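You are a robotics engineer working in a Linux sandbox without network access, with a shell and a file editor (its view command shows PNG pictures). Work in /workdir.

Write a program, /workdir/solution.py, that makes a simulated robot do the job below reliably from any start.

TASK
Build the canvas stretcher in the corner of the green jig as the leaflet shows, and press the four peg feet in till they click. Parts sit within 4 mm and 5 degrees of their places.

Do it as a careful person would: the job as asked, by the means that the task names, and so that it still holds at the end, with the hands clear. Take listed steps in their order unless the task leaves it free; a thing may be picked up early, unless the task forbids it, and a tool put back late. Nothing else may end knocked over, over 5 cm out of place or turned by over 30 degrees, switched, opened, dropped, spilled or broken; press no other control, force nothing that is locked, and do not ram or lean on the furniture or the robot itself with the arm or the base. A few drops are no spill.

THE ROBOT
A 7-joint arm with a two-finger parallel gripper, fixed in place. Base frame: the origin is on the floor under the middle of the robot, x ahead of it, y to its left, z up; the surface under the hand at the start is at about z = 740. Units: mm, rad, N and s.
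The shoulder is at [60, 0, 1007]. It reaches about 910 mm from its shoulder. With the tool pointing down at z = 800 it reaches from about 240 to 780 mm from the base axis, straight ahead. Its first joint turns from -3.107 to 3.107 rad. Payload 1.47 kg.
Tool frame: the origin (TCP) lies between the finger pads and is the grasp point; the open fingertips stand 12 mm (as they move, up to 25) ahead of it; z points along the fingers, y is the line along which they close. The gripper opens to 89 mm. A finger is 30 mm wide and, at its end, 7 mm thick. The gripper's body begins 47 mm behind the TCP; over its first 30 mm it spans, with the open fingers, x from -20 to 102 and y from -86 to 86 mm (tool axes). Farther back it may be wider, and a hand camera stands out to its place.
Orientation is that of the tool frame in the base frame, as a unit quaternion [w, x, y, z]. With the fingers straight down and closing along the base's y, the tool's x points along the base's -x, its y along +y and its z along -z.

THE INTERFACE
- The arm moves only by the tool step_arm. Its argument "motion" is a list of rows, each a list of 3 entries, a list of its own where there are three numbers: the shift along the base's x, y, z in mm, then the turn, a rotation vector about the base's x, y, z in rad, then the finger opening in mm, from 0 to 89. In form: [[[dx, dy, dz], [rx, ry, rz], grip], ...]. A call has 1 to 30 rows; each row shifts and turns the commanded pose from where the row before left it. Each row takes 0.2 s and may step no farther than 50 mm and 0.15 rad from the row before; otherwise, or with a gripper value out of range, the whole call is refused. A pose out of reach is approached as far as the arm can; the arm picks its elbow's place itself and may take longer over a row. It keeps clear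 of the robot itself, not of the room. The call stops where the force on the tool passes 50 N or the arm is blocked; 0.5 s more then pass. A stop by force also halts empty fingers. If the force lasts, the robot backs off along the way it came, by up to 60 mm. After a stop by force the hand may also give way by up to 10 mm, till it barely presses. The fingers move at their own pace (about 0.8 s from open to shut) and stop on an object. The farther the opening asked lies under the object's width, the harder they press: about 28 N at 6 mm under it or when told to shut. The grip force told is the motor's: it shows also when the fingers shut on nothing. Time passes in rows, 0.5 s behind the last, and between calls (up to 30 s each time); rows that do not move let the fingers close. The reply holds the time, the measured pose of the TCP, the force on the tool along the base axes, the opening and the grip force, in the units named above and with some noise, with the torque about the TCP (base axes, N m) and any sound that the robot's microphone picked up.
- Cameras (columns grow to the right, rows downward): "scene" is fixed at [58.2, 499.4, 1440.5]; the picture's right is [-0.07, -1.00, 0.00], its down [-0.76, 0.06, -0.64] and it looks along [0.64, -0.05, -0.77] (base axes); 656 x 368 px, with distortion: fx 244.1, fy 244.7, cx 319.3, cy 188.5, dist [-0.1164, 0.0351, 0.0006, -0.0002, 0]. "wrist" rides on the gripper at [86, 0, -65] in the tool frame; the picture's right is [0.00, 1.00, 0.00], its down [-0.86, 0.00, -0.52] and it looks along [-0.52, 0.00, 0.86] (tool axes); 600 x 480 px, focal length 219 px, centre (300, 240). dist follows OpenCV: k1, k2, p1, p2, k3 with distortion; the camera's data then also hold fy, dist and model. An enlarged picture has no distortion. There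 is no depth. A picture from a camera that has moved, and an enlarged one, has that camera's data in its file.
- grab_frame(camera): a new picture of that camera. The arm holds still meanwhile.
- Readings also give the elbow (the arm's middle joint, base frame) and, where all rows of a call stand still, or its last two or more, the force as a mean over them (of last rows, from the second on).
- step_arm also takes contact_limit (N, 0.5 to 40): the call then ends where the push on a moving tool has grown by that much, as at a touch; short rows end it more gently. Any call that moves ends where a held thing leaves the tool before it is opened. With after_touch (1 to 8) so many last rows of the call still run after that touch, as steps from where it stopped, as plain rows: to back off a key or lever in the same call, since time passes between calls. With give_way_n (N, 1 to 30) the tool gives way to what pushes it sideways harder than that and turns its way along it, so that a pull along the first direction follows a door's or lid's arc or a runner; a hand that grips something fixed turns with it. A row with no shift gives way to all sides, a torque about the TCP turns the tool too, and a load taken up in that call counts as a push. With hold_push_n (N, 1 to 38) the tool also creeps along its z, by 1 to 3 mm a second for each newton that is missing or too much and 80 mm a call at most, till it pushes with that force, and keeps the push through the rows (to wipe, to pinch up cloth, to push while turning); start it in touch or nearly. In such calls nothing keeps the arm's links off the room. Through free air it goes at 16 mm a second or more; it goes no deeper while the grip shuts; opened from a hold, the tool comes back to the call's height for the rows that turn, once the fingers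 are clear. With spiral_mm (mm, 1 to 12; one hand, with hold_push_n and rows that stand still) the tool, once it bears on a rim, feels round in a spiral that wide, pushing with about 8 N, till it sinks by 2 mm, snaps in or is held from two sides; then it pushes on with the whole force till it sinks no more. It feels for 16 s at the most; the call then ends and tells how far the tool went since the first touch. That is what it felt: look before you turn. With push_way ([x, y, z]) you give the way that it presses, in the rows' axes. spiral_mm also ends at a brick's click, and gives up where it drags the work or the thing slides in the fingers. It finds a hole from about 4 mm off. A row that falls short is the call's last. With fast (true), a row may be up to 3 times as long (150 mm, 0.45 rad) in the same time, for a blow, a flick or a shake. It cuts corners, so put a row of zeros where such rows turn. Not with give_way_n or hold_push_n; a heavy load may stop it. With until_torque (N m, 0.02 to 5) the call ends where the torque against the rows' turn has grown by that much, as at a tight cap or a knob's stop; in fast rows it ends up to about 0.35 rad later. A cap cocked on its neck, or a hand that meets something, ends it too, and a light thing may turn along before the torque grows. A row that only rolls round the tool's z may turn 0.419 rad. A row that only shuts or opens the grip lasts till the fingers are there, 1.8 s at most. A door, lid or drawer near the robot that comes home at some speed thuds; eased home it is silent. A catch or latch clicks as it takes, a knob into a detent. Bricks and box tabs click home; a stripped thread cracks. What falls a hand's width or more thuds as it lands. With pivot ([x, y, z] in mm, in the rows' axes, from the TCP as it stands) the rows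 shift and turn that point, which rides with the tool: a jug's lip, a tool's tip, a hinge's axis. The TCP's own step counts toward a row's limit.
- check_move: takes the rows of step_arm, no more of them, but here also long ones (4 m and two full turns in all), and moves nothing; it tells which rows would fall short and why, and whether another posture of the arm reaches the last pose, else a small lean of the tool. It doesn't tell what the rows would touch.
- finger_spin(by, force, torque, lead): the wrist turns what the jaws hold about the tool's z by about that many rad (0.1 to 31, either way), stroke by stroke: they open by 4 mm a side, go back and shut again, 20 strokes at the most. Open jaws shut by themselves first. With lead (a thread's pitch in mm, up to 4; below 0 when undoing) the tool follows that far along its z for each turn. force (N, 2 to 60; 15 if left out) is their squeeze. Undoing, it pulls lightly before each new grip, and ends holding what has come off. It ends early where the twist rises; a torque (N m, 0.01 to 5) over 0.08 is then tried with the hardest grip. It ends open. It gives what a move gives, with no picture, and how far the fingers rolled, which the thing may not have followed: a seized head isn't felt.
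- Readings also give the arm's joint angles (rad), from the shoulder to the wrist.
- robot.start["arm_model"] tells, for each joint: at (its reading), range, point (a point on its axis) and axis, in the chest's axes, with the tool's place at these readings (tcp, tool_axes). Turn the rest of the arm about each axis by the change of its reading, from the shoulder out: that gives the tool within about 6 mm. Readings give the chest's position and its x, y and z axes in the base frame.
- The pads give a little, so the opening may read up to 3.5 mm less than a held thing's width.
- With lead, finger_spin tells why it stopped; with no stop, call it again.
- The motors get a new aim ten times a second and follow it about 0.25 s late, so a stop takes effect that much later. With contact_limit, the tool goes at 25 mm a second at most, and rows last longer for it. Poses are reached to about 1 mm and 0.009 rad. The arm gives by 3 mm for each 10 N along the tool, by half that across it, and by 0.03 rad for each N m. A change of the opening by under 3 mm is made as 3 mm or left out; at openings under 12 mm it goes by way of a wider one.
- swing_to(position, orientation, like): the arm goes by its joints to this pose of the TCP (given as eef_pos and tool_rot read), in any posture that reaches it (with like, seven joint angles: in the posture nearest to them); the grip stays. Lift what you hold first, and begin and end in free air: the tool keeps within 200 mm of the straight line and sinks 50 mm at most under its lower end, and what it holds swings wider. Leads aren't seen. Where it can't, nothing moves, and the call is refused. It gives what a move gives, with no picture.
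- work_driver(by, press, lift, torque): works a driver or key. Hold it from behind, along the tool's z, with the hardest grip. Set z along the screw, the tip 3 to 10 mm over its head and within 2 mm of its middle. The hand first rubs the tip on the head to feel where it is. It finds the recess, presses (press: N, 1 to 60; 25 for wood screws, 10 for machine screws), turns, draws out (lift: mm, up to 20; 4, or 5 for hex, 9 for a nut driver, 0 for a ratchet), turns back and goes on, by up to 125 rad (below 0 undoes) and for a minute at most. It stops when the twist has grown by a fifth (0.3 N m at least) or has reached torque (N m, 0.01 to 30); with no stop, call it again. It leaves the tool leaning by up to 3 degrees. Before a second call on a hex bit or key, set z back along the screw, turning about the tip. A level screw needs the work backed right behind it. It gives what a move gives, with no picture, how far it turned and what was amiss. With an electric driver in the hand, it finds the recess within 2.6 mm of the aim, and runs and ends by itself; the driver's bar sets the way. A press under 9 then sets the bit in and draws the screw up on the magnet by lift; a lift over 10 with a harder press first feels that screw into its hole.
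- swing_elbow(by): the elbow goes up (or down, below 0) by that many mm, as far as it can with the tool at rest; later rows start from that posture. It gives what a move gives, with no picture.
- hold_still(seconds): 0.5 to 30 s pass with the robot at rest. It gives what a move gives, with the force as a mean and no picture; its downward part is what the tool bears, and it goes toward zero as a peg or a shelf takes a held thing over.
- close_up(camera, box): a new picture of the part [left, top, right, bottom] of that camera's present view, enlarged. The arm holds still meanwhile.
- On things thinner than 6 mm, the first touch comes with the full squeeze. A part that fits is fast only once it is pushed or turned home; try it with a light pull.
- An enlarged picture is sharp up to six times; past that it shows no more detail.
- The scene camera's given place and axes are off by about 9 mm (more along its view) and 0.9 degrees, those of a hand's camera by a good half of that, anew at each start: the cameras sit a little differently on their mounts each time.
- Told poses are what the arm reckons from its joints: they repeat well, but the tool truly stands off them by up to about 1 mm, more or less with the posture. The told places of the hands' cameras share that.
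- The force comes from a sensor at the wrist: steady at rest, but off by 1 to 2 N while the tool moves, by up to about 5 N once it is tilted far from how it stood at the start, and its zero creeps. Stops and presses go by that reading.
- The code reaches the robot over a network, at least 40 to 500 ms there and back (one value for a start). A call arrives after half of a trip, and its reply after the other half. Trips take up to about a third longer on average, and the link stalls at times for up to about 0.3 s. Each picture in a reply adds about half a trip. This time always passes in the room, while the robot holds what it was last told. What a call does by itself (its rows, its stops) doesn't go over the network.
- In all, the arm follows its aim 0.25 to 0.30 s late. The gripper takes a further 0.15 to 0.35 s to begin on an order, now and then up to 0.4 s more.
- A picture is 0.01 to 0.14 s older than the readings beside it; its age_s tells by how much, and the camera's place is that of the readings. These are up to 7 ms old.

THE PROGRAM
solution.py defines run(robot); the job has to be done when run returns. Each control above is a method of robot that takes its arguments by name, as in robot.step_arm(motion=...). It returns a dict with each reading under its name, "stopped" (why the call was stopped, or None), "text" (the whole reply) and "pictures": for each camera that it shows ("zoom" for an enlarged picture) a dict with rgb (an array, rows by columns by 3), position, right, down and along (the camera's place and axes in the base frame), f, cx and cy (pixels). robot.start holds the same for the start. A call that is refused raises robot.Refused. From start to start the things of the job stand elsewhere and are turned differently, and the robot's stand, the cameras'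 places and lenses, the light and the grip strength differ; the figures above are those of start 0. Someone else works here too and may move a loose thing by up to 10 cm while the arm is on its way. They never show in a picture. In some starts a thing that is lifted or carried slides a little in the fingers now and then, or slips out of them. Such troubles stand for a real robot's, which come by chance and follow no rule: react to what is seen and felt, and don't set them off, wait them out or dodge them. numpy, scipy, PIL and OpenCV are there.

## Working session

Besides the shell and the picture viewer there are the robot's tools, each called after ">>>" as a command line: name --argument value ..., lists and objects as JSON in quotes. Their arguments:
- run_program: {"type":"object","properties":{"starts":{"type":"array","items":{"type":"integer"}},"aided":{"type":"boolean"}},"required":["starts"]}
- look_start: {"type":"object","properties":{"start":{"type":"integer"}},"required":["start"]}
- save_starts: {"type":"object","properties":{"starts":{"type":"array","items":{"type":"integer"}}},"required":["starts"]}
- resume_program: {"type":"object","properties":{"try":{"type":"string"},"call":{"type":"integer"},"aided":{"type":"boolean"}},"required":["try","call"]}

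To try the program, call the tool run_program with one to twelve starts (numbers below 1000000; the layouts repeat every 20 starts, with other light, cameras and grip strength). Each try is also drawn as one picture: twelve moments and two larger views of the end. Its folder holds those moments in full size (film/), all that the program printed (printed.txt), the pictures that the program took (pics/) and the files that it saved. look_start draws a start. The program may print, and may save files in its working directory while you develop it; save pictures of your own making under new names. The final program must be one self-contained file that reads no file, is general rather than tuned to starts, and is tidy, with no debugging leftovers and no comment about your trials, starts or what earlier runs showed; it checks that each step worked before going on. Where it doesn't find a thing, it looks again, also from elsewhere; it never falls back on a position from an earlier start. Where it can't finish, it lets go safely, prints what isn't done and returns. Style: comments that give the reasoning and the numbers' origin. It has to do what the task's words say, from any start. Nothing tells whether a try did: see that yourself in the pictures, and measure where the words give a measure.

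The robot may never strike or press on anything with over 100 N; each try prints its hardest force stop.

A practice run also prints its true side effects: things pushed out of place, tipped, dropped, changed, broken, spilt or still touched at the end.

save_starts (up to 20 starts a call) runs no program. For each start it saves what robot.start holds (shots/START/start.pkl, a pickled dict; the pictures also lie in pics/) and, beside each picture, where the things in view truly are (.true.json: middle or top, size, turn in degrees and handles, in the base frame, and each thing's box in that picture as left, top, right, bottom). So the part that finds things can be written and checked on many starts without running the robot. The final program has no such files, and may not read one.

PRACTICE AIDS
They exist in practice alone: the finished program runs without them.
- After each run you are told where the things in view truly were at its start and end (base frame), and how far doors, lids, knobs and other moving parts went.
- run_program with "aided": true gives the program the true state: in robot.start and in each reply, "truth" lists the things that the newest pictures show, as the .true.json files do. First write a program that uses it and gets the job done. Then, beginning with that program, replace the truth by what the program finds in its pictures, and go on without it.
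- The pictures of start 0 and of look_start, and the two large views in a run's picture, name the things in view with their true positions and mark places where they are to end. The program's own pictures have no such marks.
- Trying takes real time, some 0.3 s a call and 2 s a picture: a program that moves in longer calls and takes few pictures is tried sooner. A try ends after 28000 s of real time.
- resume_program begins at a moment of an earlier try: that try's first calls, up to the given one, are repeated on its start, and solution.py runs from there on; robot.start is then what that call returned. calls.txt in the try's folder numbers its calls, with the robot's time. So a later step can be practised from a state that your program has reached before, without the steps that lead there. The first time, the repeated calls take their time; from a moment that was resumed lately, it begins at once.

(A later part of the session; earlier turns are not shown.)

```bash
cd /workdir && cat parts/3_things.py parts/4_x_pegs.py
```

```text
# ---------------------------------------------------------------------------------------------
# The things of the job. Sizes were measured in enlarged, rectified pictures.
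# ---------------------------------------------------------------------------------------------

TABLE_GUESS = 740.0     # as specified; a touch on the jig tells the true height

# The jig's frame lies in the middle of its plate's top: x along the long fence, away from the
# corner, and y towards the long fence. "Left" is the short fence's side, "far" the long fence's.
PLATE, FENCE = 20.0, 8.0
JIG_PLATE = (-150, 150, -140, 140, -PLATE, 0)
JIG_FENCES = [(-150, 150, 122, 140, 0, FENCE), (-150, -132, 41, 122, 0, FENCE)]
BOARD, RACK = 6.0, 19.0     # tops of the blue boards and of the brown peg rack, over the table
RACK_WIDTH = 26.0
LEAFLET_WIDTH, LEAFLET_HEIGHT, LEAFLET_LEAN = 420.0, 297.0, 27 * DEG     # an A3 sheet on a stand

JIG_COLOUR = np.array([85.0, 120.0, 103.0])     # the plate's red, green and blue under a plain light

# Colour weights that fall from inside to outside across each sort of edge.
WOOD_EDGE, GREEN_EDGE = np.array([0.9, 0.3, -0.2]), np.array([-1.0, 1.0, 0.0])
FENCE_ON_TABLE = np.array([0.2, -1.0, -0.2])


class Edges:
    """Points on the edges of a model, each with the way along its edge and the way out."""

    def __init__(self, *rows):
        self.rows = np.concatenate(rows)
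        self.points, self.along, self.out, self.colour = self.rows[:, :12].reshape(-1, 4, 3).transpose(1, 0, 2)
        self.group = self.rows[:, 12].astype(int)

    def only(self, keep):
        return Edges(self.rows[keep])


def edge(start, end, out, colour, group, spacing=4.0):
    """Rows for Edges along a line. The last 2 mm are left out: corners are blurred round."""
    start, end = np.array(start, float), np.array(end, float)
    along = unit(end - start)
    places = np.linspace(2, length(end - start) - 2, max(int(length(end - start) / spacing), 4))
    return np.array([[*(start + place * along), *along, *out, *colour, group] for place in places])


def rim(middle, radius, group):
    """Rows for Edges round a hole in a face that looks along z."""
    ways = [rot(angle * Z) @ X for angle in np.arange(0, 360, 20) * DEG]
    return np.array([[*(middle + radius * way), *np.cross(Z, way), *-way, *WOOD_EDGE, group] for way in ways])


def jig_edges(inset=0.6):
    """The jig's top edges that stand out against the table. They are rounded, so they look set in."""
    x, y, plate, fence = JIG_PLATE[1] - inset, JIG_PLATE[3] - inset, -inset, FENCE - inset
    return Edges(edge((-x, -y, plate), (x, -y, plate), -Y, GREEN_EDGE, 0, 6),
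                 edge((x, -y, plate), (x, 115, plate), X, GREEN_EDGE, 1, 6),
                 edge((-x, -y, plate), (-x, 33, plate), -X, GREEN_EDGE, 2, 6),
                 edge((-x, y, fence), (x, y, fence), Y, FENCE_ON_TABLE, 3, 6),
                 edge((-x, 41, fence), (-x, y, fence), -X, FENCE_ON_TABLE, 4, 6))


JIG_EDGES = jig_edges()

THICK, HOLE_RADIUS = 18.0, 3.35


class BarKind:
    """A sort of bar. Its frame: x along it, y across it, z out of its broad face."""

    def __init__(self, name, overall, body, width, hole=None):
        self.name, self.width, self.hole = name, width, hole
        self.half, self.half_body = overall / 2, body / 2
        self.spans = [(-self.half_body, self.half_body, -width / 2, width / 2, -THICK / 2, THICK / 2)]
        if body < overall:      # the tenons are a third as thick as the bar
            self.spans.append((-self.half, self.half, -width / 2, width / 2, -3, 3))
        self.hole_height = self.spans[-1][5]
        self.flat, self.on_edge = self._edges(Y, Z), self._edges(Z, Y)

    def _edges(self, across, up):
        """The outline of the face that is up. Groups: 0 and 1 the sides, 2 and 3 the ends, 4 and 5 the holes."""
        body, tenon = np.array(self.spans[0][1::2]), np.array(self.spans[-1][1::2])
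        rows = []
        for group, side in enumerate((-1, 1)):
            rim_of_body = body * (side * across + up)
            rows.append(edge(rim_of_body - body * X, rim_of_body + body * X, side * across, WOOD_EDGE, group))
            # Tenons taper over their last 5 mm, by 2 mm on each face.
            end = side * tenon * X + (tenon - 2 * (len(self.spans) - 1)) * up
            half_end = np.maximum(tenon - 1, 3) * across
            rows.append(edge(end - half_end, end + half_end, side * X, WOOD_EDGE, 2 + group, 2.5))
            if self.half - self.half_body > 20:
                rim_of_tenon = tenon * (side * across + up)
                rows += [edge(rim_of_tenon + way * (self.half_body + 3) * X, rim_of_tenon + way * (self.half - 4) * X,
                              side * across, WOOD_EDGE, group) for way in (-1, 1)]
            if self.hole and up is Z:
                rows.append(rim(np.array([side * self.hole, 0, self.hole_height]), HOLE_RADIUS, 4 + group))
        return Edges(*rows)


LONG = BarKind("long bar", overall=254, body=254, width=34, hole=110)
SHORT = BarKind("short bar", overall=203, body=135.5, width=34, hole=85)
BRACE = BarKind("cross brace", overall=157, body=135.5, width=24)


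class Bar:
    """A bar where it was last seen. Its z points up, or its y where it stands on its edge."""

    def __init__(self, kind, pose, on_edge=False):
        self.kind, self.pose, self.on_edge = kind, pose, on_edge
        self.name = kind.name
        self.edges = kind.on_edge if on_edge else kind.flat

    @property
    def up(self):
        return self.pose.y if self.on_edge else self.pose.z

    def boxes(self, pose=None):
        return boxes(pose or self.pose, self.kind.spans)

    def at_rest(self, pose):
        """Where it comes to lie when it is let go on a floor at a pose."""
        return level([*pose.p[:2], corners(self.boxes(pose))[:, 2].min() + THICK / 2], bearing(pose.x))

    def take_pose(self, pose):
        """Takes a measured pose. A fit's roll is good to 5 degrees, so a smaller one is taken as none."""
        flat = along_axis(pose.p, pose.x).R @ rot(self.on_edge * np.pi / 2 * X)
        self.pose = Pose(pose.p, flat) if length(turn_between(flat, pose.R)) < 7 * DEG else pose


# A peg's frame: x from its head to its pin, the origin midway along its body. Rows: x, radius.
PEG_PROFILE = np.array([(-13.5, 8.4), (-12.9, 9.0), (-9.6, 9.0), (-6.4, 6.95), (5.7, 6.95), (9.0, 9.5), (13.5, 9.5),
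                        (13.5, 2.95), (23.0, 2.95), (24.5, 1.6)])
PEG_HEAD, PEG_SEAT, PEG_POINT, PEG_RADIUS = -13.5, 13.5, 24.5, 9.5


def peg_arc(x, radius, degrees, colour, group):
    """Rows for Edges on a circle round a peg; the angles count from its z."""
    ways = [rot(angle * DEG * X) @ Z for angle in degrees]
    return np.array([[*(x * X + radius * way), *np.cross(X, way), *way, *colour, group] for way in ways])


# Between the pads a peg is seen from behind its head, with its z towards the camera. The head's
# rim is red; the flange lies in the pads' shade, so it is known by being darker than what is behind.
HELD_PEG_EDGES = Edges(peg_arc(-13.1, 8.95, range(75, 286, 6), (1.0, -1.4, 0.0), 0),
                       peg_arc(PEG_SEAT, PEG_RADIUS, range(-48, 49, 4), (0.0, -1.0, 0.0), 1))


class Peg:
    """A peg foot where it was last seen."""

    name, up = "peg foot", Z

    def __init__(self, pose):
        self.pose = pose

    @property
    def on_head(self):
        return self.pose.x[2] > 0.8

    @property
    def slope(self):
        """The turn that takes it from lying level to how it lies."""
        return rot(-np.arcsin(np.clip(self.pose.x[2], -1, 1)) * Y)

    def at_rest(self, pose):
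        """Where it comes to lie when it is let go on a floor at a pose."""
        return level([*pose.p[:2], corners(self.boxes(pose))[:, 2].min() + PEG_RADIUS], bearing(pose.x))

    def boxes(self, pose=None):
        return boxes(pose or self.pose, [(PEG_HEAD, PEG_SEAT, -9.5, 9.5, -9.5, 9.5), (PEG_SEAT, PEG_POINT, -3, 3, -3, 3)])

    def take_pose(self, pose):
        self.pose = pose


PART_COUNTS = {LONG.name: 2, SHORT.name: 2, BRACE.name: 1, Peg.name: 4}




# ----- pegs

def peg_distances(cell=0.1, span=40.0):
    """A table of the distance to a peg's surface, below 0 inside it: rows by radius, columns along it."""
    outline = np.vstack([PEG_PROFILE, PEG_PROFILE[::-1] * [1, -1]])
    solid = np.zeros((int(2 * span / cell),) * 2, np.uint8)
    cv2.fillPoly(solid, [np.round((outline + span) / cell).astype(np.int32)], 1)
    table = cv2.distanceTransform(1 - solid, cv2.DIST_L2, 0) - cv2.distanceTransform(solid, cv2.DIST_L2, 0)
    table = cv2.GaussianBlur(table * cell, (0, 0), 1.5)
    return lambda along, radius: map_coordinates(table, [(radius + span) / cell, (along + span) / cell], order=1, mode="nearest")


PEG_DISTANCE = peg_distances()


def redder(rgb, ratio):
    """Where red is over so many times green: about 3 on a peg, 2 on red cloth, 1.1 on pale wood."""
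    return rgb[..., 0] - ratio * rgb[..., 1] > 4


def peg_outline(shot, point, radius=34):
    """Rays along the outline of the red patch nearest to a point, where the hand does not cut it."""
    middle, reach = shot.project(point), radius * shot.scale(point)
    # The window is redrawn at 200 cells a side, whatever the picture's scale.
    grid = middle + reach * np.stack(np.meshgrid(*[np.linspace(-1, 1, 200)] * 2), -1)
    window = cv2.GaussianBlur(shot.sample(grid), (0, 0), 0.8)
    # A peg's rim is paler than its core, so the patch may grow by 2 mm into what is just reddish.
    core = cv2.morphologyEx(redder(window, 2.25).astype(np.uint8), cv2.MORPH_OPEN, np.ones((4, 4), np.uint8))
    outlines = patches(redder(window, 1.42) & (cv2.distanceTransform(1 - core, cv2.DIST_L2, 3) < 6), 300)
    if not outlines:
        return np.empty((0, 3))
    cells = max(outlines, key=lambda outline: cv2.pointPolygonTest(outline, (100, 100), True))[::3]
    cells = cells[(cells > 0).all(1) & (cells < 199).all(1)]
    rays = shot.rays(grid[cells[:, 1], cells[:, 0]])
    return rays[shot.sees(shot.eye + rays * length(point - shot.eye), grow=1.0)]


def peg_misses(shot, rays, pose):
    """By how much each ray passes the peg; a ray of its outline just grazes it."""
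    depths = (rays @ (pose([5, 0, 0]) - shot.eye))[:, None] + np.linspace(-19, 19, 39)
    local = pose.local(shot.eye + depths[..., None] * rays[:, None])
    return PEG_DISTANCE(local[..., 0], np.hypot(local[..., 1], local[..., 2])).min(1)


def fit_peg(shots, guesses, prior=None):
    """The best fit of a peg to its outlines, and the share of these that it explains.

    prior(pose) may add what is known otherwise, as misses in mm.
    """
    outlines = [(shot, rays) for shot in shots for rays in [peg_outline(shot, guesses[0]([3, 0, 0]))] if len(rays) > 15]
    if not outlines:
        return 0.0, guesses[0]

    def posed(values, guess):
        return along_axis(guess.p + values[:3], guess.x + (values[3] * guess.y + values[4] * guess.z) / 15)

    def misses(values, guess):
        pose = posed(values, guess)
        return np.concatenate([peg_misses(shot, rays, pose) for shot, rays in outlines] + [0.05 * values, prior(pose) if prior else []])

    fits = []
    for guess in guesses:
        for softness in (2.0, 0.4):
            best = least_squares(misses, np.zeros(5), args=(guess,), loss="cauchy", f_scale=softness,
                                 jac=lambda values, guess: slopes(misses, values, guess), max_nfev=12, xtol=1e-3)
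            guess = posed(best.x, guess)
        fits.append((best.cost, guess))
    pose = min(fits, key=lambda fit: fit[0])[1]
    near = [np.abs(peg_misses(shot, rays, pose)) < 0.4 + 0.7 / shot.scale(pose.p) for shot, rays in outlines]
    return float(np.concatenate(near).mean()), pose


def slopes(function, values, *more, step=0.1):
    """The Jacobian by steps wide enough to bridge the cells of a table."""
    at = function(values, *more)
    return np.column_stack([(function(values + step * way, *more) - at) / step for way in np.eye(len(values))])


def fit_loose_peg(shots, peg):
    """As fit_peg, from where a peg was seen; from afar its two ends may have been mistaken."""
    mark, pose = fit_peg(shots, [peg.pose, along_axis(peg.pose([5, 0, 0]), -peg.pose.x)])
    if mark < 0.8:      # it may have turned, or stand on its head
        mark, pose = fit_peg(shots, [pose] + [along_axis(peg.pose.p, way) for way in (peg.pose.y, -peg.pose.y, Z)])
    return mark, Peg(pose)


def fit_peg_at_height(shot, peg):
    """As fit_peg, from one picture: the peg's height and slope are kept."""
    mark, pose = fit_peg([shot], [peg.pose], lambda pose: 3 * (pose([[-15, 0, 0], [15, 0, 0]]) - peg.pose([[-15, 0, 0], [15, 0, 0]]))[:, 2])
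    return mark, Peg(pose)


def fit_held_peg(shot, peg):
    """A peg between the pads and its mark. The size of its head tells how far off it is."""
    shot.hand = joined([])      # the edges are chosen to lie clear of the pads
    pose, shares = fit_edges([shot], HELD_PEG_EDGES, peg.pose, lambda _: shot.hand, reaches=(7, 4, 2, 1, 0.5))
    return min(shares.get(group, 0.0) for group in (0, 1)), Peg(pose)


def find_pegs(shots, frame, span):
    """The pegs that lie on a frame's plane within a span, each with its mark."""
    found, places = [], []
    for shot in shots:
        plan = Plan(shot, frame.moved(PEG_RADIUS * Z), span, 1.0)
        # Seen from the side a peg's body covers 430 mm^2, and 250 from its end.
        for outline in patches(redder(cv2.GaussianBlur(plan.rgb, (0, 0), 1), 2.25) & plan.seen, 120, opening=5, closing=3):
            patch, half = rectangle(plan.place(outline))
            if half.max() < 35 and all(length(patch.p - place) > 12 for place in places):
                places.append(patch.p)
                found.append(fit_loose_peg(shots, Peg(along_axis(patch.p, patch.x if half[0] > half[1] else patch.y))))
    return found
```

```bash
cd /workdir && cat parts/5_bench.py
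```

```text
# ---------------------------------------------------------------------------------------------
# The bench: what is where, and how to get about over it
# ---------------------------------------------------------------------------------------------

class Bench:
    """Keeps the places of all things, moves the arm clear of them and takes pictures of them."""

    def __init__(self, robot):
        self.robot, self.arm = robot, Arm(robot)
        self.mount, self.gains = np.zeros(6), np.ones(3)
        self.table = TABLE_GUESS
        self.jig = None
        self.boards = self.rack = self.leaflet = self.cloths = joined([])
        self.loose, self.built = [], []         # parts still to be fitted, and parts on the jig
        self.held = None                        # the part in the fingers and its pose in the tool frame
        self.surveys = 0

    # ----- room to move

    def floors(self):
        """The boxes of what parts lie on: fingertips have to come close to these."""
        table = boxes(level([0, 0, self.table]), [(-2000, 2000, -2000, 2000, -200, 0)])
        return joined([table, self.boards] + ([boxes(self.jig, [JIG_PLATE])] if self.jig else []))

    def things(self, but=None):
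        """The boxes of all else that is hard."""
        parts = [part.boxes() for part in self.loose + self.built if part is not but]
        return joined([self.rack, self.leaflet, *parts] + ([boxes(self.jig, JIG_FENCES)] if self.jig else []))

    def obstacles(self, but=None):
        return joined([self.floors(), self.things(but), self.cloths])

    def load_boxes(self, pose):
        """The hand, and what it holds, at a pose."""
        hand = hand_boxes(pose, self.arm.width)
        return joined([hand, self.held[0].boxes(pose @ self.held[1])]) if self.held else hand

    def posture_for(self, pose, obstacles=None):
        """The easiest posture for a pose in which the arm keeps 15 mm off everything, or None."""
        obstacles = self.obstacles() if obstacles is None else obstacles
        return next((angles for angles in self.arm.postures(pose) if gap(self.arm.link_boxes(angles), obstacles) > 15), None)

    # ----- getting about with an empty hand

    def travel(self, goal, posture=None):
        """Takes the hand to a pose in free air: straight if it is near, else up, over and down."""
        arm, obstacles = self.arm, self.obstacles()
        posture = self.posture_for(goal, obstacles) if posture is None else posture
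        if posture is None:
            raise NoWay("a pose is out of the arm's reach")
        line = arm.line(goal)
        if (np.abs(posture - arm.angles).max() < 0.9
                and all(gap(self.load_boxes(pose), obstacles) > 12 for pose in line[:-1]) and arm.can_follow(line)):
            arm.follow(line)
            return
        for height in self.table + np.array([110, 150, 200, 260, 330]):
            (start, first), (end, last) = self._raised(arm.aim, arm.angles, height), self._raised(goal, posture, height)
            if first is not None and last is not None and self._swing_is_clear(first, last, obstacles):
                if length(start.p - arm.aim.p) > 2:
                    arm.move(start)
                arm.swing(end, last)
                if length(goal.p - end.p) > 2:
                    arm.move(goal)
                return
        raise NoWay("no clear way for the arm")

    def _raised(self, pose, posture, height):
        """A pose raised to a height, and its posture; a stretched arm draws in as it rises."""
        if pose.p[2] >= height:
            return pose, posture
        for share in (0.0, 0.4):
            raised = pose.at_height(height).moved(-share * (height - pose.p[2]) * self.arm.outward(pose.p))
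            angles = self.arm.solve(raised, posture)
            if np.isfinite(self.arm.strain(angles)) and np.abs(angles - posture).max() < 1.5:
                return raised, angles
        return None, None

    def _swing_is_clear(self, first, last, obstacles):
        for angles in np.linspace(first, last, 4 + int(np.abs(last - first).max() / 0.15)):
            moving = joined([self.load_boxes(self.arm.forward(angles)[0]), self.arm.link_boxes(angles)])
            if gap(moving, obstacles) < 20:
                return False
        return True

    # ----- pictures

    def _shot(self, picture):
        hand = boxes(self.arm.pose, fingertip_spans(self.arm.width) + link_spans(self.arm.width) + HAND_BODY[:1])
        return Shot(picture, self.mount, hand, self.gains)

    def _pixels(self, pose, points):
        local = (pose @ CAMERA @ nudged(Pose([0, 0, 0]), ANY_WAY, self.mount)).local(points)
        return FOCAL_LENGTH * local[:, :2] / np.maximum(local[:, 2:], 1.0) + PICTURE_SIZE / 2

    def shoot(self, points=None):
        """A picture from the wrist camera, enlarged to just hold the given points."""
        if points is not None:
            pixels = self._pixels(self.arm.pose, points)
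            low, high = pixels.min(0).clip(0, PICTURE_SIZE), pixels.max(0).clip(0, PICTURE_SIZE)
            size = PICTURE_SIZE * max(((high - low + 12) / PICTURE_SIZE).max(), 1 / 6)     # sharp up to six times
            if size[0] < 0.9 * PICTURE_SIZE[0]:
                corner = ((low + high - size) / 2).clip(0, PICTURE_SIZE - size)
                box = [int(value) for value in (*corner, *(corner + size))]
                return self._shot(self.robot.close_up(camera="wrist", box=box)["pictures"]["zoom"])
        return self._shot(self.robot.grab_frame(camera="wrist")["pictures"]["wrist"])

    def go_to_view(self, eye, points, headings=None):
        """Puts the camera at the eye, or as near as it gets, with the points clear of the fingers."""
        arm, obstacles = self.arm, self.obstacles()
        inward = -arm.outward(eye)
        if headings is None:
            headings = [heading_of(arm.aim), *(bearing(inward) + np.arange(-120, 121, 30) * DEG)]
        for shift in (0 * inward, 40 * inward, -40 * inward, 80 * inward + 30 * Z, 140 * inward + 30 * Z):
            options = []
            for heading, lean in itertools.product(headings, np.array([0, -10, -20, -32, 15]) * DEG):
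                R = aimed(heading, lean)
                pose = Pose(eye + shift - R @ CAMERA.p, R)
                pixels = self._pixels(pose, points)
                # The fingers come into the picture below its row 275.
                lost = np.maximum([12, 12] - pixels, pixels - [588, 268]).clip(0).sum(1).mean()
                options.append((lost / 4 + length(turn_between(arm.aim.R, R)), pose))
            for _, pose in sorted(options, key=lambda option: option[0])[:16]:
                posture = self.posture_for(pose, obstacles) if gap(self.load_boxes(pose), obstacles) > 20 else None
                if posture is not None and arm.strain(posture) < 0.9:
                    try:
                        return self.travel(pose, posture)
                    except NoWay:
                        continue
        raise NoWay("no place to look from")

    def look(self, eye, points, headings=None):
        self.go_to_view(eye, points, headings)
        return self.shoot(points)

    # ----- the jig and the camera

    def find_jig(self, pictures):
        """Finds the jig roughly: in the pictures at hand, and then from above."""
        arm, top = self.arm, self.table + PLATE
        patch = spot_jig(pictures, top)
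        # Without a sight of it, the camera is taken round at about half the arm's reach.
        round_about = itertools.cycle(arm.shoulder + 380 * rot(angle * DEG * Z) @ X for angle in (0, 50, -50))
        for _ in range(7):
            below = np.r_[(patch[0].p if patch else next(round_about))[:2], top]
            self.go_to_view(below + 310 * Z, below + 150 * np.array([X, -X, Y, -Y]), [bearing(-arm.outward(below))])
            shot = self.shoot()
            patch = spot_jig([shot], top)
            if patch and length(patch[0].p - below) < 70 and patch[1].min() > 120:
                return orient_jig(shot, patch[0]), shot
        raise Trouble("the green jig is nowhere to be seen")

    def set_up(self):
        """Finds the jig, feels its height, and learns from it how the wrist camera sits and sees."""
        arm, pictures = self.arm, self.robot.start["pictures"]
        self.jig, first_shot = self.find_jig([Shot(pictures["scene"]), self._shot(pictures["wrist"])])
        # Till the leaflet is seen, all the room behind the jig counts as taken by it.
        self.leaflet = leaflet_boxes(self.jig @ Pose([0, JIG_PLATE[3] + 10, -PLATE]), 700)
        above = Pose(self.jig([0, 0, tip(OPEN) + 70]), aimed(bearing(-self.jig.y)))
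        self.travel(above)
        arm.grip(40)
        arm.move(above.at_height(self.jig.p[2] + tip(40) + 15), step=20)
        if not arm.shift(-30 * Z, step=1.5, touch=2.5):
            raise Trouble("the jig's plate was not felt")
        self.jig = self.jig.at_height(arm.pose.p[2] - tip(arm.width))
        self.table = self.jig.p[2] - PLATE
        arm.shift(70 * Z)
        arm.grip(OPEN)
        self._calibrate([first_shot])

    def _calibrate(self, shots):
        """High views tell the camera's turn, and low ones tell its shift from a tilt."""
        outline = corners(boxes(self.jig, [JIG_PLATE]))
        for height in (290, 320):
            for side in (-1, 1):
                for place, way in (((120 * side, 50), -self.jig.y), ((-70 * side, -10), side * self.jig.x - 0.15 * self.jig.y)):
                    shots.append(self.look(self.jig([*place, height]), outline, [bearing(way)]))
            self.mount, jig, error = calibrate(shots, self.jig, np.zeros(6), (24, 16, 10, 6, 3, 1.5))
            if error < 0.7:
                break
        else:
            raise Trouble("the pictures of the jig do not agree")
        for side in (1, -1):
            corner = jig([(side * x, y, 0) for x in (40, 155) for y in (-145, -10)])
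            for way in (side * jig.x - 0.15 * jig.y, -jig.y)[::side]:
                shots.append(self.look(jig([70 * side, -50, 135]), corner, [bearing(way)]))
        self.mount, self.jig, _ = calibrate(shots, jig, self.mount, (4, 2, 1.2))
        self.gains = colour_gains(shots, self.jig)
        self.go_to_view(self.jig([0, 20, 330]), self.jig([(x, y, -PLATE) for x in (-320, 320) for y in (150, 280)]))
        leaflet = find_leaflet(self.shoot(), self.jig.at_height(self.table))
        self.leaflet = self.leaflet if leaflet is None else leaflet

    def _move_jig(self, jig):
        """What is built on the jig goes with it."""
        for part in self.built:
            part.pose = jig @ self.jig.inverse() @ part.pose
        self.jig = jig

    def measure_work(self):
        """Measures the jig and the bars on it from above. Returns the bars that are not to be seen there."""
        lost = [part for part in self.built if isinstance(part, Bar)]
        for eye in ((0, 20, 305), (40, -40, 290)):
            shot = self._look_at_jig(self.jig(eye))
            for bar in list(lost):
                mark, fitted = fit_built_bar(shot, bar, self.things(but=bar))
                if mark > 0.65:
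                    bar.pose = fitted.pose
                    lost.remove(bar)
            if not lost:
                break
        return lost

    def _look_at_jig(self, eye):
        """Measures the jig, and returns the picture with its camera placed by the jig.

        So the arm's own errors drop out of where the bars lie on it.
        """
        cover = joined(part.boxes() for part in self.loose + self.built)
        for attempt in range(2):
            shot = self.look(eye, corners(boxes(self.jig, [JIG_PLATE])))
            for reaches in ((6, 3, 1.2), (24, 12, 6, 3, 1.2)):
                seen, shares = fit_edges([shot], JIG_EDGES, self.jig, lambda _: cover, reaches=reaches)
                if sum(share > 0.7 for share in shares.values()) >= 4 and abs(seen.p[2] - self.jig.p[2]) < 5:
                    self._move_jig(level([*seen.p[:2], self.jig.p[2]], bearing(seen.x)))
                    shot.place(self.jig @ seen.inverse() @ shot.camera)
                    return shot
            if not attempt:
                self._move_jig(self.find_jig([shot])[0])
        raise Trouble("the jig's edges are not to be made out")

    # ----- the loose parts

    def survey(self):
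        """Looks over the table on both sides of the jig and on it, each time from other places."""
        sway = (0, 50, -50)[self.surveys % 3]
        self.surveys += 1
        table, views = self.jig.at_height(self.table), {}
        for side in (1, 0, -1):
            eyes = [(side * 250, 60 - sway), (side * (400 + abs(sway)), sway - 70)] if side else [(80, sway), (-80, sway - 40)]
            area = self.jig([(side * 350 + x, y, 0) for x in (-220, 220) for y in (-210, 210)])
            views[side] = [self.look(self.jig([x, y, 320]), area) for x, y in eyes]
        beside = {1: (155, 660, -270, 280), -1: (-660, -155, -270, 280)}
        self.boards = joined(find_slab(views[side], table, span, BOARD, is_blue) for side, span in beside.items())
        self.rack = joined(find_slab(views[side], table, span, RACK, is_brown) for side, span in beside.items())
        self.cloths = joined(find_cloths(views[side], table, span) for side, span in beside.items())
        self.loose = []
        fixed = joined([boxes(self.jig, [JIG_PLATE]), self.things()])
        # A plane half way up a board serves for bars on the table and on the boards alike.
        zones = [(views[1], table.moved(BOARD / 2 * Z), (60, 660, -280, 280)), (views[0], self.jig, (-280, 280, -270, 270)),
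                 (views[-1], table.moved(BOARD / 2 * Z), (-660, -60, -280, 280))]
        self._take([peg for shots, frame, span in zones for peg in find_pegs(shots, frame, span)], fixed)
        for on_edge, raised in ((False, 0), (False, THICK), (True, 0)):
            kinds = [kind for kind in (LONG, SHORT, BRACE) if self.missing(kind.name)]
            if kinds:
                self._take([bar for shots, frame, span in zones
                            for bar in find_bars(shots, frame.moved(raised * Z), span, kinds, fixed, on_edge)], fixed)

    def missing(self, name):
        return PART_COUNTS[name] - sum(part.name == name for part in self.loose + self.built)

    def _take(self, found, fixed):
        """Takes the best fits as loose parts, as far as they are missing and get in nothing's way."""
        for mark, part in sorted(found, key=lambda entry: -entry[0]):
            taken = joined([fixed] + [other.boxes() for other in self.loose])
            if (mark > 0.55 and self.missing(part.name) and 2 < part.pose.p[2] - self.table < 70
                    and gap(part.boxes(), taken) > -5):
                part.take_pose(part.pose)
                self.loose.append(part)

    def inspect(self, part):
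        """Measures a loose part from two sides. Raises Trouble if it is not where it was."""
        outline = corners(part.boxes())
        outline = outline + 14 * unit(outline - part.pose.p)
        across = unit(np.cross(Z, part.pose.x)) if abs(part.pose.x[2]) < 0.9 else self.jig.x
        across = across * np.sign(across @ (self.arm.aim.p - part.pose.p))
        aside, above = (125, 205) if isinstance(part, Bar) else (70, 165)
        shots = [self.look(part.pose.p + side * aside * across + above * Z, outline) for side in (1, -1)]
        others = self.things(but=part)
        mark, fitted = fit_loose_bar(shots, part, others) if isinstance(part, Bar) else fit_loose_peg(shots, part)
        if mark < 0.6:
            raise Trouble(f"the {part.name} is not where it was")
        part.take_pose(fitted.pose)
        if part.name == LONG.name and not part.on_edge:
            self._find_mortise(part, shots)

    def _find_mortise(self, bar, shots):
        """Turns a long bar's frame so that its y points out of its mortise.

        From above one sees only the slot's floor, which may look like the bar's side; a lower view goes deeper in.
        """
        others, middle = self.things(but=bar), bar.pose([(x, y, 0) for x in (-40, 40) for y in (-25, 25)])
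        evidence = sum(mortise_evidence(shot, bar, others) for shot in shots)
        for side in (1, -1)[::int(np.copysign(1, evidence))]:
            if abs(evidence) < 0.17:
                with suppress(NoWay):
                    evidence += mortise_evidence(self.look(bar.pose([0, 150 * side, 125]), middle), bar, others)
        if abs(evidence) < 0.07:
            raise Trouble("the long bar's mortise is not to be made out")
        bar.pose = bar.pose @ level([0, 0, 0], np.pi * (evidence < 0))
```

```bash
cd /workdir && cat parts/4_vision.py parts/4_wood.py parts/4_y_fixtures.py
```

```text
# ---------------------------------------------------------------------------------------------
# Pictures
# ---------------------------------------------------------------------------------------------

# Ways in which a pose may change, as rows of a shift and a turn along the base's axes.
ANY_WAY = np.eye(6)
LEVEL_WAYS = ANY_WAY[[0, 1, 5]]


def nudged(pose, ways, amounts):
    """A pose changed in these ways. Turns count in hundredths of a radian: a millimetre at a bar's end."""
    change = amounts @ ways
    return pose.moved(change[:3], change[3:] / 100)


class Shot:
    """A picture with its camera. The mount is the error of the camera's told place, in its own axes."""

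    def __init__(self, picture, mount=np.zeros(6), hand=None, gains=np.ones(3)):
        self.rgb = (picture["rgb"] * gains).astype(np.float32)
        self.told = Pose(picture["position"], np.column_stack([picture[k] for k in ("right", "down", "along")]))
        self.focal = np.array([picture["f"], picture.get("fy", picture["f"])])
        self.centre = np.array([picture["cx"], picture["cy"]]) - 0.5    # pixels count from their middles
        self.radial = picture["dist"][:2] if "dist" in picture else None
        self.hand = joined([]) if hand is None else hand
        self.remount(mount)

    def remount(self, mount):
        self.place(self.told @ nudged(Pose([0, 0, 0]), ANY_WAY, mount))

    def place(self, camera):
        self.camera, self.eye = camera, camera.p

    def project(self, points):
        local = self.camera.local(points)
        flat = local[..., :2] / np.maximum(local[..., 2:], 1.0)
        if self.radial is not None:
            square = np.minimum((flat ** 2).sum(-1, keepdims=True), 3.0)
            flat = flat * (1 + self.radial[0] * square + self.radial[1] * square ** 2)
        return flat * self.focal + self.centre

    def scale(self, points):
        """Pixels to the millimetre at these points."""
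        return self.focal[0] / np.maximum(self.camera.local(points)[..., 2], 1.0)

    def rays(self, pixels):
        flat = (np.asarray(pixels, float) - self.centre) / self.focal
        return unit(np.concatenate([flat, np.ones_like(flat[..., :1])], -1)) @ self.camera.R.T

    def sample(self, pixels, image=None):
        """The picture, or a map of its size, at a grid of pixels."""
        pixels = np.clip(pixels, -9, 9999).astype(np.float32)
        return cv2.remap(self.rgb if image is None else image, pixels, None, cv2.INTER_LINEAR, borderMode=cv2.BORDER_REPLICATE)

    def sees(self, points, border=3, grow=3.0):
        """Which points lie in the picture and not behind the hand."""
        pixels = self.project(points)
        within = ((pixels > border) & (pixels < np.array(self.rgb.shape[1::-1]) - 1 - border)).all(-1)
        return within & ~blocked(self.eye, points, self.hand, grow)


class Plan:
    """A picture redrawn as a map of a level plane: x runs along the columns, y along the rows."""

    def __init__(self, shot, frame, span, cell):
        self.shot, self.frame, self.cell, self.origin = shot, frame, cell, np.array([span[0], span[2]])
        grid = np.stack(np.meshgrid(np.arange((span[1] - span[0]) // cell), np.arange((span[3] - span[2]) // cell)), -1)
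        points = self.place(grid)
        self.rgb = shot.sample(shot.project(points))
        # What the hand hides is worked out for every third cell only, to save time.
        seen = shot.sees(points[::3, ::3].reshape(-1, 3), grow=6.0).reshape(points[::3, ::3].shape[:2])
        self.seen = np.kron(seen, np.ones((3, 3), bool))[:grid.shape[0], :grid.shape[1]]

    def place(self, cells):
        flat = self.origin + np.asarray(cells, float) * self.cell
        return self.frame(np.concatenate([flat, np.zeros_like(flat[..., :1])], -1))


def tints(rgb, blur=1.0):
    """Red over green, blue over green, and green, as logarithms: shade leaves the first two alone."""
    logs = np.log(cv2.GaussianBlur(rgb, (0, 0), blur) + 4)
    return np.stack([logs[..., 0] - logs[..., 1], logs[..., 2] - logs[..., 1], logs[..., 1]], -1)


def is_green(tint):
    """The jig's green. The sum of the two tints is the same under a warm or a cold light."""
    return (tint[..., 0] + tint[..., 1] < -0.33) & (tint[..., 0] < -0.08) & (tint[..., 2] > np.log(35))


def patches(mask, least, opening=3, closing=1):
    """The outlines of a mask's patches of at least so many cells, the largest first."""
    mask = cv2.morphologyEx(mask.astype(np.uint8), cv2.MORPH_OPEN, np.ones((opening, opening), np.uint8))
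    mask = cv2.morphologyEx(mask, cv2.MORPH_CLOSE, np.ones((closing, closing), np.uint8))
    outlines = cv2.findContours(mask, cv2.RETR_EXTERNAL, cv2.CHAIN_APPROX_NONE)[0]
    return sorted((o[:, 0] for o in outlines if cv2.contourArea(o) >= least), key=cv2.contourArea, reverse=True)


def rectangle(points):
    """The least rectangle round level points: its frame and its half sizes."""
    middle, size, angle = cv2.minAreaRect(points[:, :2].astype(np.float32))
    return level([*middle, points[0, 2]], angle * DEG), np.array(size) / 2


class Matches:
    """For each visible point of a model's edges, the picture's edge nearest across it."""

    def __init__(self, shot, edges, pose, reach, cover):
        points = pose(edges.points)
        visible = shot.sees(points, border=5) & ~blocked(shot.eye, points, cover, -0.3)
        self.shot, self.edges, points = shot, edges.only(visible), points[visible]
        self.pixels = shot.project(points)
        along = unit(shot.project(points + self.edges.along @ pose.R.T) - self.pixels)
        self.normals = along[:, ::-1] * [1, -1]
        outward = shot.project(points + self.edges.out @ pose.R.T) - self.pixels
        self.normals *= np.sign((self.normals * outward).sum(1))[:, None]
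        self.scale = shot.scale(points)
        self.contrast = np.zeros(len(points))
        if len(points):
            self._search(along, reach)

    def _search(self, along, reach):
        # The reach covers 12 samples either way, half a pixel apart at the least.
        stride = np.maximum(reach * self.scale / 12, 0.5)[:, None]
        steps = np.arange(-18, 19)
        line = self.pixels[:, None] + (steps * stride)[..., None] * self.normals[:, None]
        colours = sum(self.shot.sample(line + shift * along[:, None]) for shift in (-1.2, 0, 1.2)) / 3
        signal = (colours * self.edges.colour[:, None]).sum(2)
        sigma = max(1.0, 1.0 / np.median(stride))
        fall = -gaussian_filter1d(signal, sigma, axis=1, order=1) * sigma * 2.5
        fall /= gaussian_filter1d(colours.max(2), 3 * sigma, axis=1) + 25
        # Of several edges the nearer is preferred, and a strong one does not win by strength alone.
        peak = (fall >= np.roll(fall, 1, 1)) & (fall > np.roll(fall, -1, 1)) & (np.abs(steps) <= 14)
        best = np.argmax(peak * np.sqrt(np.clip(fall, 0, 0.3)) * np.exp(-(steps / 14.0) ** 2), axis=1).clip(1, 35)
        before, at, after = (fall[np.arange(len(fall)), best + k] for k in (-1, 0, 1))
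        offset = steps[best] + np.clip(0.5 * (before - after) / np.minimum(before - 2 * at + after, -1e-9), -1, 1)
        self.pixels = self.pixels + offset[:, None] * stride * self.normals
        self.contrast = at * peak.any(1)

    def misses(self, pose):
        """How far, in mm, the model's edges lie off the matched ones."""
        return ((self.shot.project(pose(self.edges.points)) - self.pixels) * self.normals).sum(1) / self.scale

    def weighted(self, pose):
        # Grain and the table's stripes give contrasts of about 0.03; real edges have 0.06 and more.
        return self.misses(pose) * np.clip((self.contrast - 0.03) / 0.08, 0, 1)


def fit_edges(shots, edges, pose, cover, ways=ANY_WAY, reaches=(7, 4, 2, 1.2)):
    """Pulls a model onto the pictures. cover(pose) gives the boxes that may hide its edges.

    Returns the pose, and for each group of edges in view the share of it that was found.
    """
    for reach in reaches:
        found = [Matches(shot, edges, pose, reach, cover(pose)) for shot in shots]

        def misses(amounts, found=found, pose=pose):
            trial = nudged(pose, ways, amounts)
            # The small last term keeps a way that the pictures say nothing about where it is.
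            return np.concatenate([matches.weighted(trial) for matches in found] + [0.03 * amounts])

        best = least_squares(misses, np.zeros(len(ways)), loss="cauchy", f_scale=reach / 4, max_nfev=8, xtol=1e-3)
        pose = nudged(pose, ways, best.x)
    groups = np.concatenate([matches.edges.group for matches in found])
    good = np.concatenate([(np.abs(m.misses(pose)) < 0.8 + 0.9 / m.scale) & (m.contrast > 0.045) for m in found])
    return pose, {g: float(good[groups == g].mean()) for g in np.unique(groups) if (groups == g).sum() >= 4}


def spot_jig(shots, top):
    """The frame and half sizes of the largest green patch within the arm's reach, or None."""
    plans = [Plan(shot, level([0, 0, top]), (-700, 1000, -1000, 1000), 3.0) for shot in shots]
    green = np.any([is_green(tints(plan.rgb)) & plan.seen for plan in plans], axis=0)
    found = patches(green, 300 * 280 / 3 / 3.0 ** 2, closing=17)    # a third of the plate will do; bars are bridged
    return rectangle(plans[0].place(found[0])) if found else None


def orient_jig(shot, patch):
    """The jig's rough pose from its green patch: the way round that puts the fences on brown."""
    tint = tints(shot.rgb)
    fences = np.array([[(x, 131.5, FENCE) for x in range(-140, 141, 20)] + [(-141.5, y, FENCE) for y in range(50, 121, 10)]])
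    # The fence hides 17 mm of the plate's far side, so the patch lies 8.5 mm off the middle.
    trials = [patch @ level([0, 0, 0], quarter * np.pi / 2) @ level([0, 8.5, 0]) for quarter in range(4)]
    return max(trials, key=lambda pose: np.median(shot.sample(shot.project(pose(fences)), tint)[..., 0]))


def colour_gains(shots, jig):
    """Gains that give the jig's plate a set colour, and with it all other things, whatever the light."""
    points = jig([(x, y, 0) for x in range(-120, 121, 20) for y in range(-120, 101, 20)])
    colours = [shot.sample(shot.project(points)[None])[0][shot.sees(points)] for shot in shots]
    return JIG_COLOUR / np.median(np.concatenate(colours), axis=0)


def calibrate(shots, jig, mount, reaches):
    """The camera's mount error and the jig's pose, from pictures of the jig taken all round.

    An error of the mount goes with the hand while the jig stays, which tells the two apart.
    """
    for reach in reaches:
        for shot in shots:
            shot.remount(mount)
        found = [Matches(shot, JIG_EDGES, jig, reach, joined([])) for shot in shots]

        def misses(values, found=found, jig=jig):
            for shot in shots:
                shot.remount(values[:6])
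            trial = nudged(jig, LEVEL_WAYS, values[6:])
            return np.concatenate([matches.weighted(trial) for matches in found] + [0.02 * values])

        best = least_squares(misses, np.r_[mount, 0, 0, 0], loss="soft_l1", f_scale=reach / 6, max_nfev=10).x
        error = float(np.median(np.abs(misses(best))))
        mount, jig = best[:6], nudged(jig, LEVEL_WAYS, best[6:])
    return mount, jig, error


# ----- bars

def bar_guesses(shot, frame, span, kinds, on_edge=False):
    """Places where a bright strip has a bar's size, by trying every place and heading on a map."""
    cell = 2.0
    plan = Plan(shot, frame, span, cell)
    tint = tints(plan.rgb, 0.7)
    bright = cv2.GaussianBlur(np.log(np.maximum(plan.rgb @ WOOD_EDGE, 0) + 25).astype(np.float32), (0, 0), 0.6)
    layers = np.dstack([bright, plan.seen, is_wood(tint) | ~plan.seen]).astype(np.float32)
    side = int(length(bright.shape))
    found = {kind: [] for kind in kinds}
    for angle in np.arange(0, 180, 2.5):
        turn = cv2.getRotationMatrix2D((bright.shape[1] / 2, bright.shape[0] / 2), angle, 1)
        turn[:, 2] += (side - np.array(bright.shape[::-1])) / 2
        turned, seen, wood = cv2.split(cv2.warpAffine(layers, turn, (side, side)))
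        seen = cv2.erode(seen, np.ones((3, 3), np.uint8)) > 0.99
        rise = [(np.roll(turned, -1, axis) - np.roll(turned, 1, axis)) * seen for axis in (0, 1)]
        for kind in kinds:
            half, body = round(kind.half / cell), round(kind.half_body / cell)
            across = round((THICK if on_edge else kind.width) / 2 / cell)
            # The slack lets a bar lie a little higher, lower or rolled, which changes its size on the map.
            sides = [np.roll(cv2.dilate(cv2.blur((way * rise[0]).clip(-0.05, 0.15), (2 * body + 1, 1)), np.ones((3, 1))), way * across, 0)
                     for way in (-1, 1)]
            ends = [np.roll(cv2.dilate(cv2.blur((way * rise[1]).clip(-0.05, 0.15), (1, 2 * across - 3)), np.ones((1, 5))), way * half, 1)
                    for way in (-1, 1)]
            score = sum(sides) + np.minimum(*sides) + 0.6 * (sum(ends) + np.minimum(*ends))
            score *= cv2.blur(wood, (2 * body + 1, across)) ** 3
            rows, columns = np.nonzero((score > 0.12) & (score == cv2.dilate(score, np.ones((9, 15)))))
            cells = np.column_stack([columns, rows, np.ones(len(rows))]) @ cv2.invertAffineTransform(turn).T
            found[kind] += [(value, level(place, bearing(frame.x) + angle * DEG))
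                            for value, place in zip(score[rows, columns], plan.place(cells))]
    return found


def is_wood(tint):
    """Pale wood, be it a bar's or the table's, under any of the lights."""
    red, blue = tint[..., 0], tint[..., 1]
    return (red > -0.1) & (red < 0.5) & (blue < -0.05) & (blue > -0.8) & (tint[..., 2] > np.log(45))


def fit_bar(shots, bar, others, ways=ANY_WAY, reaches=(7, 4, 2, 1.2), jointed=False):
    """A bar pulled onto the pictures, and a mark from 0 to 1 for how well both sides and both ends fit."""
    # Where another bar lies flush against this one, there is no edge to be seen.
    edges = bar.edges.only(~inside(bar.pose(bar.edges.points + 2 * bar.edges.out) - 2 * bar.up, others))
    pose, shares = fit_edges(shots, edges, bar.pose, lambda pose: joined([bar.boxes(pose)[:1], others]), ways, reaches)
    # An end is borne out by its edge or by its hole. What is out of sight counts half, unless it is in a joint.
    marks = [shares.get(side, 0.5) for side in (0, 1)]
    marks += [max((shares[group] for group in end if group in shares), default=1.0 if jointed else 0.5) for end in ((2, 4), (3, 5))]
    return float(np.mean(marks) + min(marks)) / 2 * (len(shares) >= 3 - jointed), Bar(bar.kind, pose, bar.on_edge)


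def fit_loose_bar(shots, bar, others):
    """As fit_bar, for a bar that may lie rolled over a board's edge: 6 mm under one side make 15 degrees."""
    best = fit_bar(shots, bar, others)
    middle = best[1].pose.p if best[0] > 0.3 else bar.pose.p
    for roll in (-15, 15, 0) * (0.25 < best[0] < 0.85):
        rolled = Pose(middle, along_axis(middle, best[1].pose.x).R @ rot((roll + 90 * bar.on_edge) * DEG * X))
        best = max(best, fit_bar(shots, Bar(bar.kind, rolled, bar.on_edge), others, reaches=(3, 2, 1.2)), key=lambda fit: fit[0])
    return best


def fit_built_bar(shot, bar, others):
    """As fit_bar, for a bar that lies flat on the jig; one that has been shoved is sought a little farther."""
    best = fit_bar([shot], bar, others, LEVEL_WAYS, (4, 2, 1.2), jointed=True)
    for reach in (8, 16, 28):
        if best[0] < 0.8:
            wider = fit_bar([shot], bar, others, LEVEL_WAYS, (reach, reach / 2, 4, 2, 1.2), jointed=True)
            best = wider if wider[0] > best[0] + 0.1 else best
    return best


def fit_hole(shot, middle, others):
    """The middle of a hole in a level face, from where it is expected, and the share of its rim that was found."""
    pose, shares = fit_edges([shot], Edges(rim(np.zeros(3), HOLE_RADIUS, 0)), Pose(middle), lambda _: others, ANY_WAY[:2], (4, 2.5, 1.5, 0.8))
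    return shares.get(0, 0.0), pose.p


def fit_held_bar(shot, bar):
    """As fit_bar, for a bar between the pads: it may have slid and tipped, but only in their plane."""
    across = bar.pose.z if bar.on_edge else bar.pose.y
    best = (0.0, bar)
    for slid, tipped in sorted(itertools.product((0, 10, -10, 20, -20, 32, -32), (0, 7, -7)), key=lambda way: length(way)):
        if best[0] < 0.8:
            guess = Bar(bar.kind, bar.pose.moved(slid * bar.pose.x, tipped * DEG * across), bar.on_edge)
            mark, fitted = fit_bar([shot], guess, joined([]))
            shift, turn = fitted.pose.p - bar.pose.p, turn_between(bar.pose.R, fitted.pose.R)
            if mark > best[0] + 0.05 and abs(shift @ across) < 3 and length(np.cross(turn, across)) < 5 * DEG:
                pose = bar.pose.moved(shift - (shift @ across) * across, (turn @ across) * across)
                best = mark, Bar(bar.kind, pose, bar.on_edge)
    return best


def find_bars(shots, frame, span, kinds, others, on_edge=False):
    """The bars that lie on a frame's plane within a span, each with its mark."""
    found = []
    height = max(kind.width for kind in kinds) if on_edge else THICK
    guesses = [bar_guesses(shot, frame.moved(height * Z), span, kinds, on_edge) for shot in shots]
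    for kind in kinds:
        tried = []
        for _, pose in sorted((guess for of_shot in guesses for guess in of_shot[kind]), key=lambda guess: -guess[0]):
            pose = pose.moved(-height / 2 * Z, on_edge * np.pi / 2 * pose.x)
            if len(tried) < 7 and all(length(pose.p - other) > 12 for other in tried) and not inside(pose.p[None], others)[0]:
                tried.append(pose.p)
                found.append(fit_loose_bar(shots, Bar(kind, pose, on_edge), others))
    return found


def mortise_evidence(shot, bar, others):
    """What a picture says of the side, along its y, on which a long bar has the mortise for the brace.

    Above 0 speaks for +y. The mortise is a slot 25 mm wide that is darker than the wood beside it,
    or much brighter where a lamp shines in; a plain side speaks a little for the other one.
    """
    side = np.sign((shot.eye - bar.pose.p) @ bar.pose.y)
    points = bar.pose([(side * x, side * LONG.width / 2, z) for x in (-8, -4, 0, 4, 8, -26, -22, -18, 18, 22, 26) for z in (0, 1.2, 2.3)])
    if unit(shot.eye - bar.pose.p) @ bar.pose.y * side < 0.25 or not shot.sees(points).all() or blocked(shot.eye, points, others).any():
        return 0.0
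    red = shot.sample(shot.project(points)[None])[0, :, 0] + 1
    ratio = 2 * np.median(red[:15]) / (np.median(red[15:24]) + np.median(red[24:]))
    return float(side * np.clip(max(0.97 - ratio, ratio - 1.25), -0.08, 0.2))


# ----- what stands about: only its room matters, so boxes will do

def plan_masks(shots, frame, span, test, flat=False):
    """A map at 2 mm, and the cells whose tints pass a test.

    A thing with some height is drawn out to another side in each picture, so all have to agree on it.
    """
    plans = [Plan(shot, frame, span, 2.0) for shot in shots]
    passed, seen = np.array([test(tints(plan.rgb)) for plan in plans]), np.array([plan.seen for plan in plans])
    return plans[0], (passed & seen).any(0) & (flat | (passed | ~seen).all(0))


def find_slab(shots, frame, span, height, test):
    """The box of a board or of the rack, or no box. Gaps are bridged: a hole's, and a board's bars."""
    flat = height <= BOARD
    plan, mask = plan_masks(shots, frame.moved(height * Z), span, test, flat)
    found = patches(mask, 2500 / plan.cell ** 2, opening=3 if flat else 5, closing=25 if flat else 5)
    if not found:
        return joined([])
    top, half = rectangle(plan.place(found[0]))
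    half = half + plan.cell      # the outline runs through cells that lie well inside
    if not flat:
        half[half.argmin()] = RACK_WIDTH / 2
    return boxes(top, [(-half[0], half[0], -half[1], half[1], -height, 0)])


def is_blue(tint):
    return (tint[..., 1] > 0.02) & (np.abs(tint[..., 0] + 0.13) < 0.08) & (tint[..., 2] < np.log(150))


def is_brown(tint):
    return (tint[..., 0] > 0.21) & (tint[..., 0] < 0.5) & (tint[..., 1] > -0.4)


def is_white(tint):
    return (tint[..., 1] > -0.1) & (tint[..., 0] + tint[..., 1] > -0.3) & (tint[..., 2] > np.log(90))


def is_cloth(tint):
    return (tint[..., 0] > 0.52) | (tint[..., 1] < -0.52)       # red or yellow


def find_cloths(shots, frame, span):
    """Crumpled cloths as columns 20 mm square, higher the farther in they stand."""
    plan, mask = plan_masks(shots, frame.moved(15 * Z), span, is_cloth)
    heap = np.zeros(mask.shape, np.uint8)
    cv2.fillPoly(heap, patches(mask, 4000 / plan.cell ** 2, opening=13), 1)     # a peg is too thin to stay
    depth = cv2.distanceTransform(heap, cv2.DIST_L2, 3)[::10, ::10] * plan.cell
    places = frame.local(plan.place(10 * np.argwhere(depth > 6)[:, ::-1]))
    # The heaps are up to 105 mm high.
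    return boxes(frame, [(x - 10, x + 10, y - 10, y + 10, 0, min(20 + 1.5 * inward, 105))
                         for (x, y, _), inward in zip(places, depth[depth > 6])])


def leaflet_boxes(foot, width=LEAFLET_WIDTH):
    """The room that the leaflet takes, from the frame in the middle of its lower edge."""
    return boxes(foot @ Pose([0, 0, 0], rot(-LEAFLET_LEAN * X)), [(-width / 2, width / 2, 0, 100, 0, LEAFLET_HEIGHT)])


def find_leaflet(shot, frame):
    """The leaflet, from its white lower edge on the table behind the jig; None if it is not seen."""
    plan, mask = plan_masks([shot], frame, (-480, 480, 140, 420), is_white)
    for outline in patches(mask, 1000, closing=3)[:1]:
        hull = plan.place(cv2.convexHull(outline)[:, 0])
        # The lower edge is the longest chord that has all of the white behind it.
        chords = [(length(end - start), along_axis((start + end) / 2, end - start))
                  for start, end in itertools.permutations(hull, 2) if unit(end - start) @ frame.x > 0.8]
        width, foot = max((chord for chord in chords if chord[1].local(hull)[:, 1].min() > -4), key=lambda chord: chord[0], default=(0, None))
        if width > 0.8 * LEAFLET_WIDTH:
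            return leaflet_boxes(foot, LEAFLET_WIDTH + 20 + abs(LEAFLET_WIDTH - width))
    return None
```

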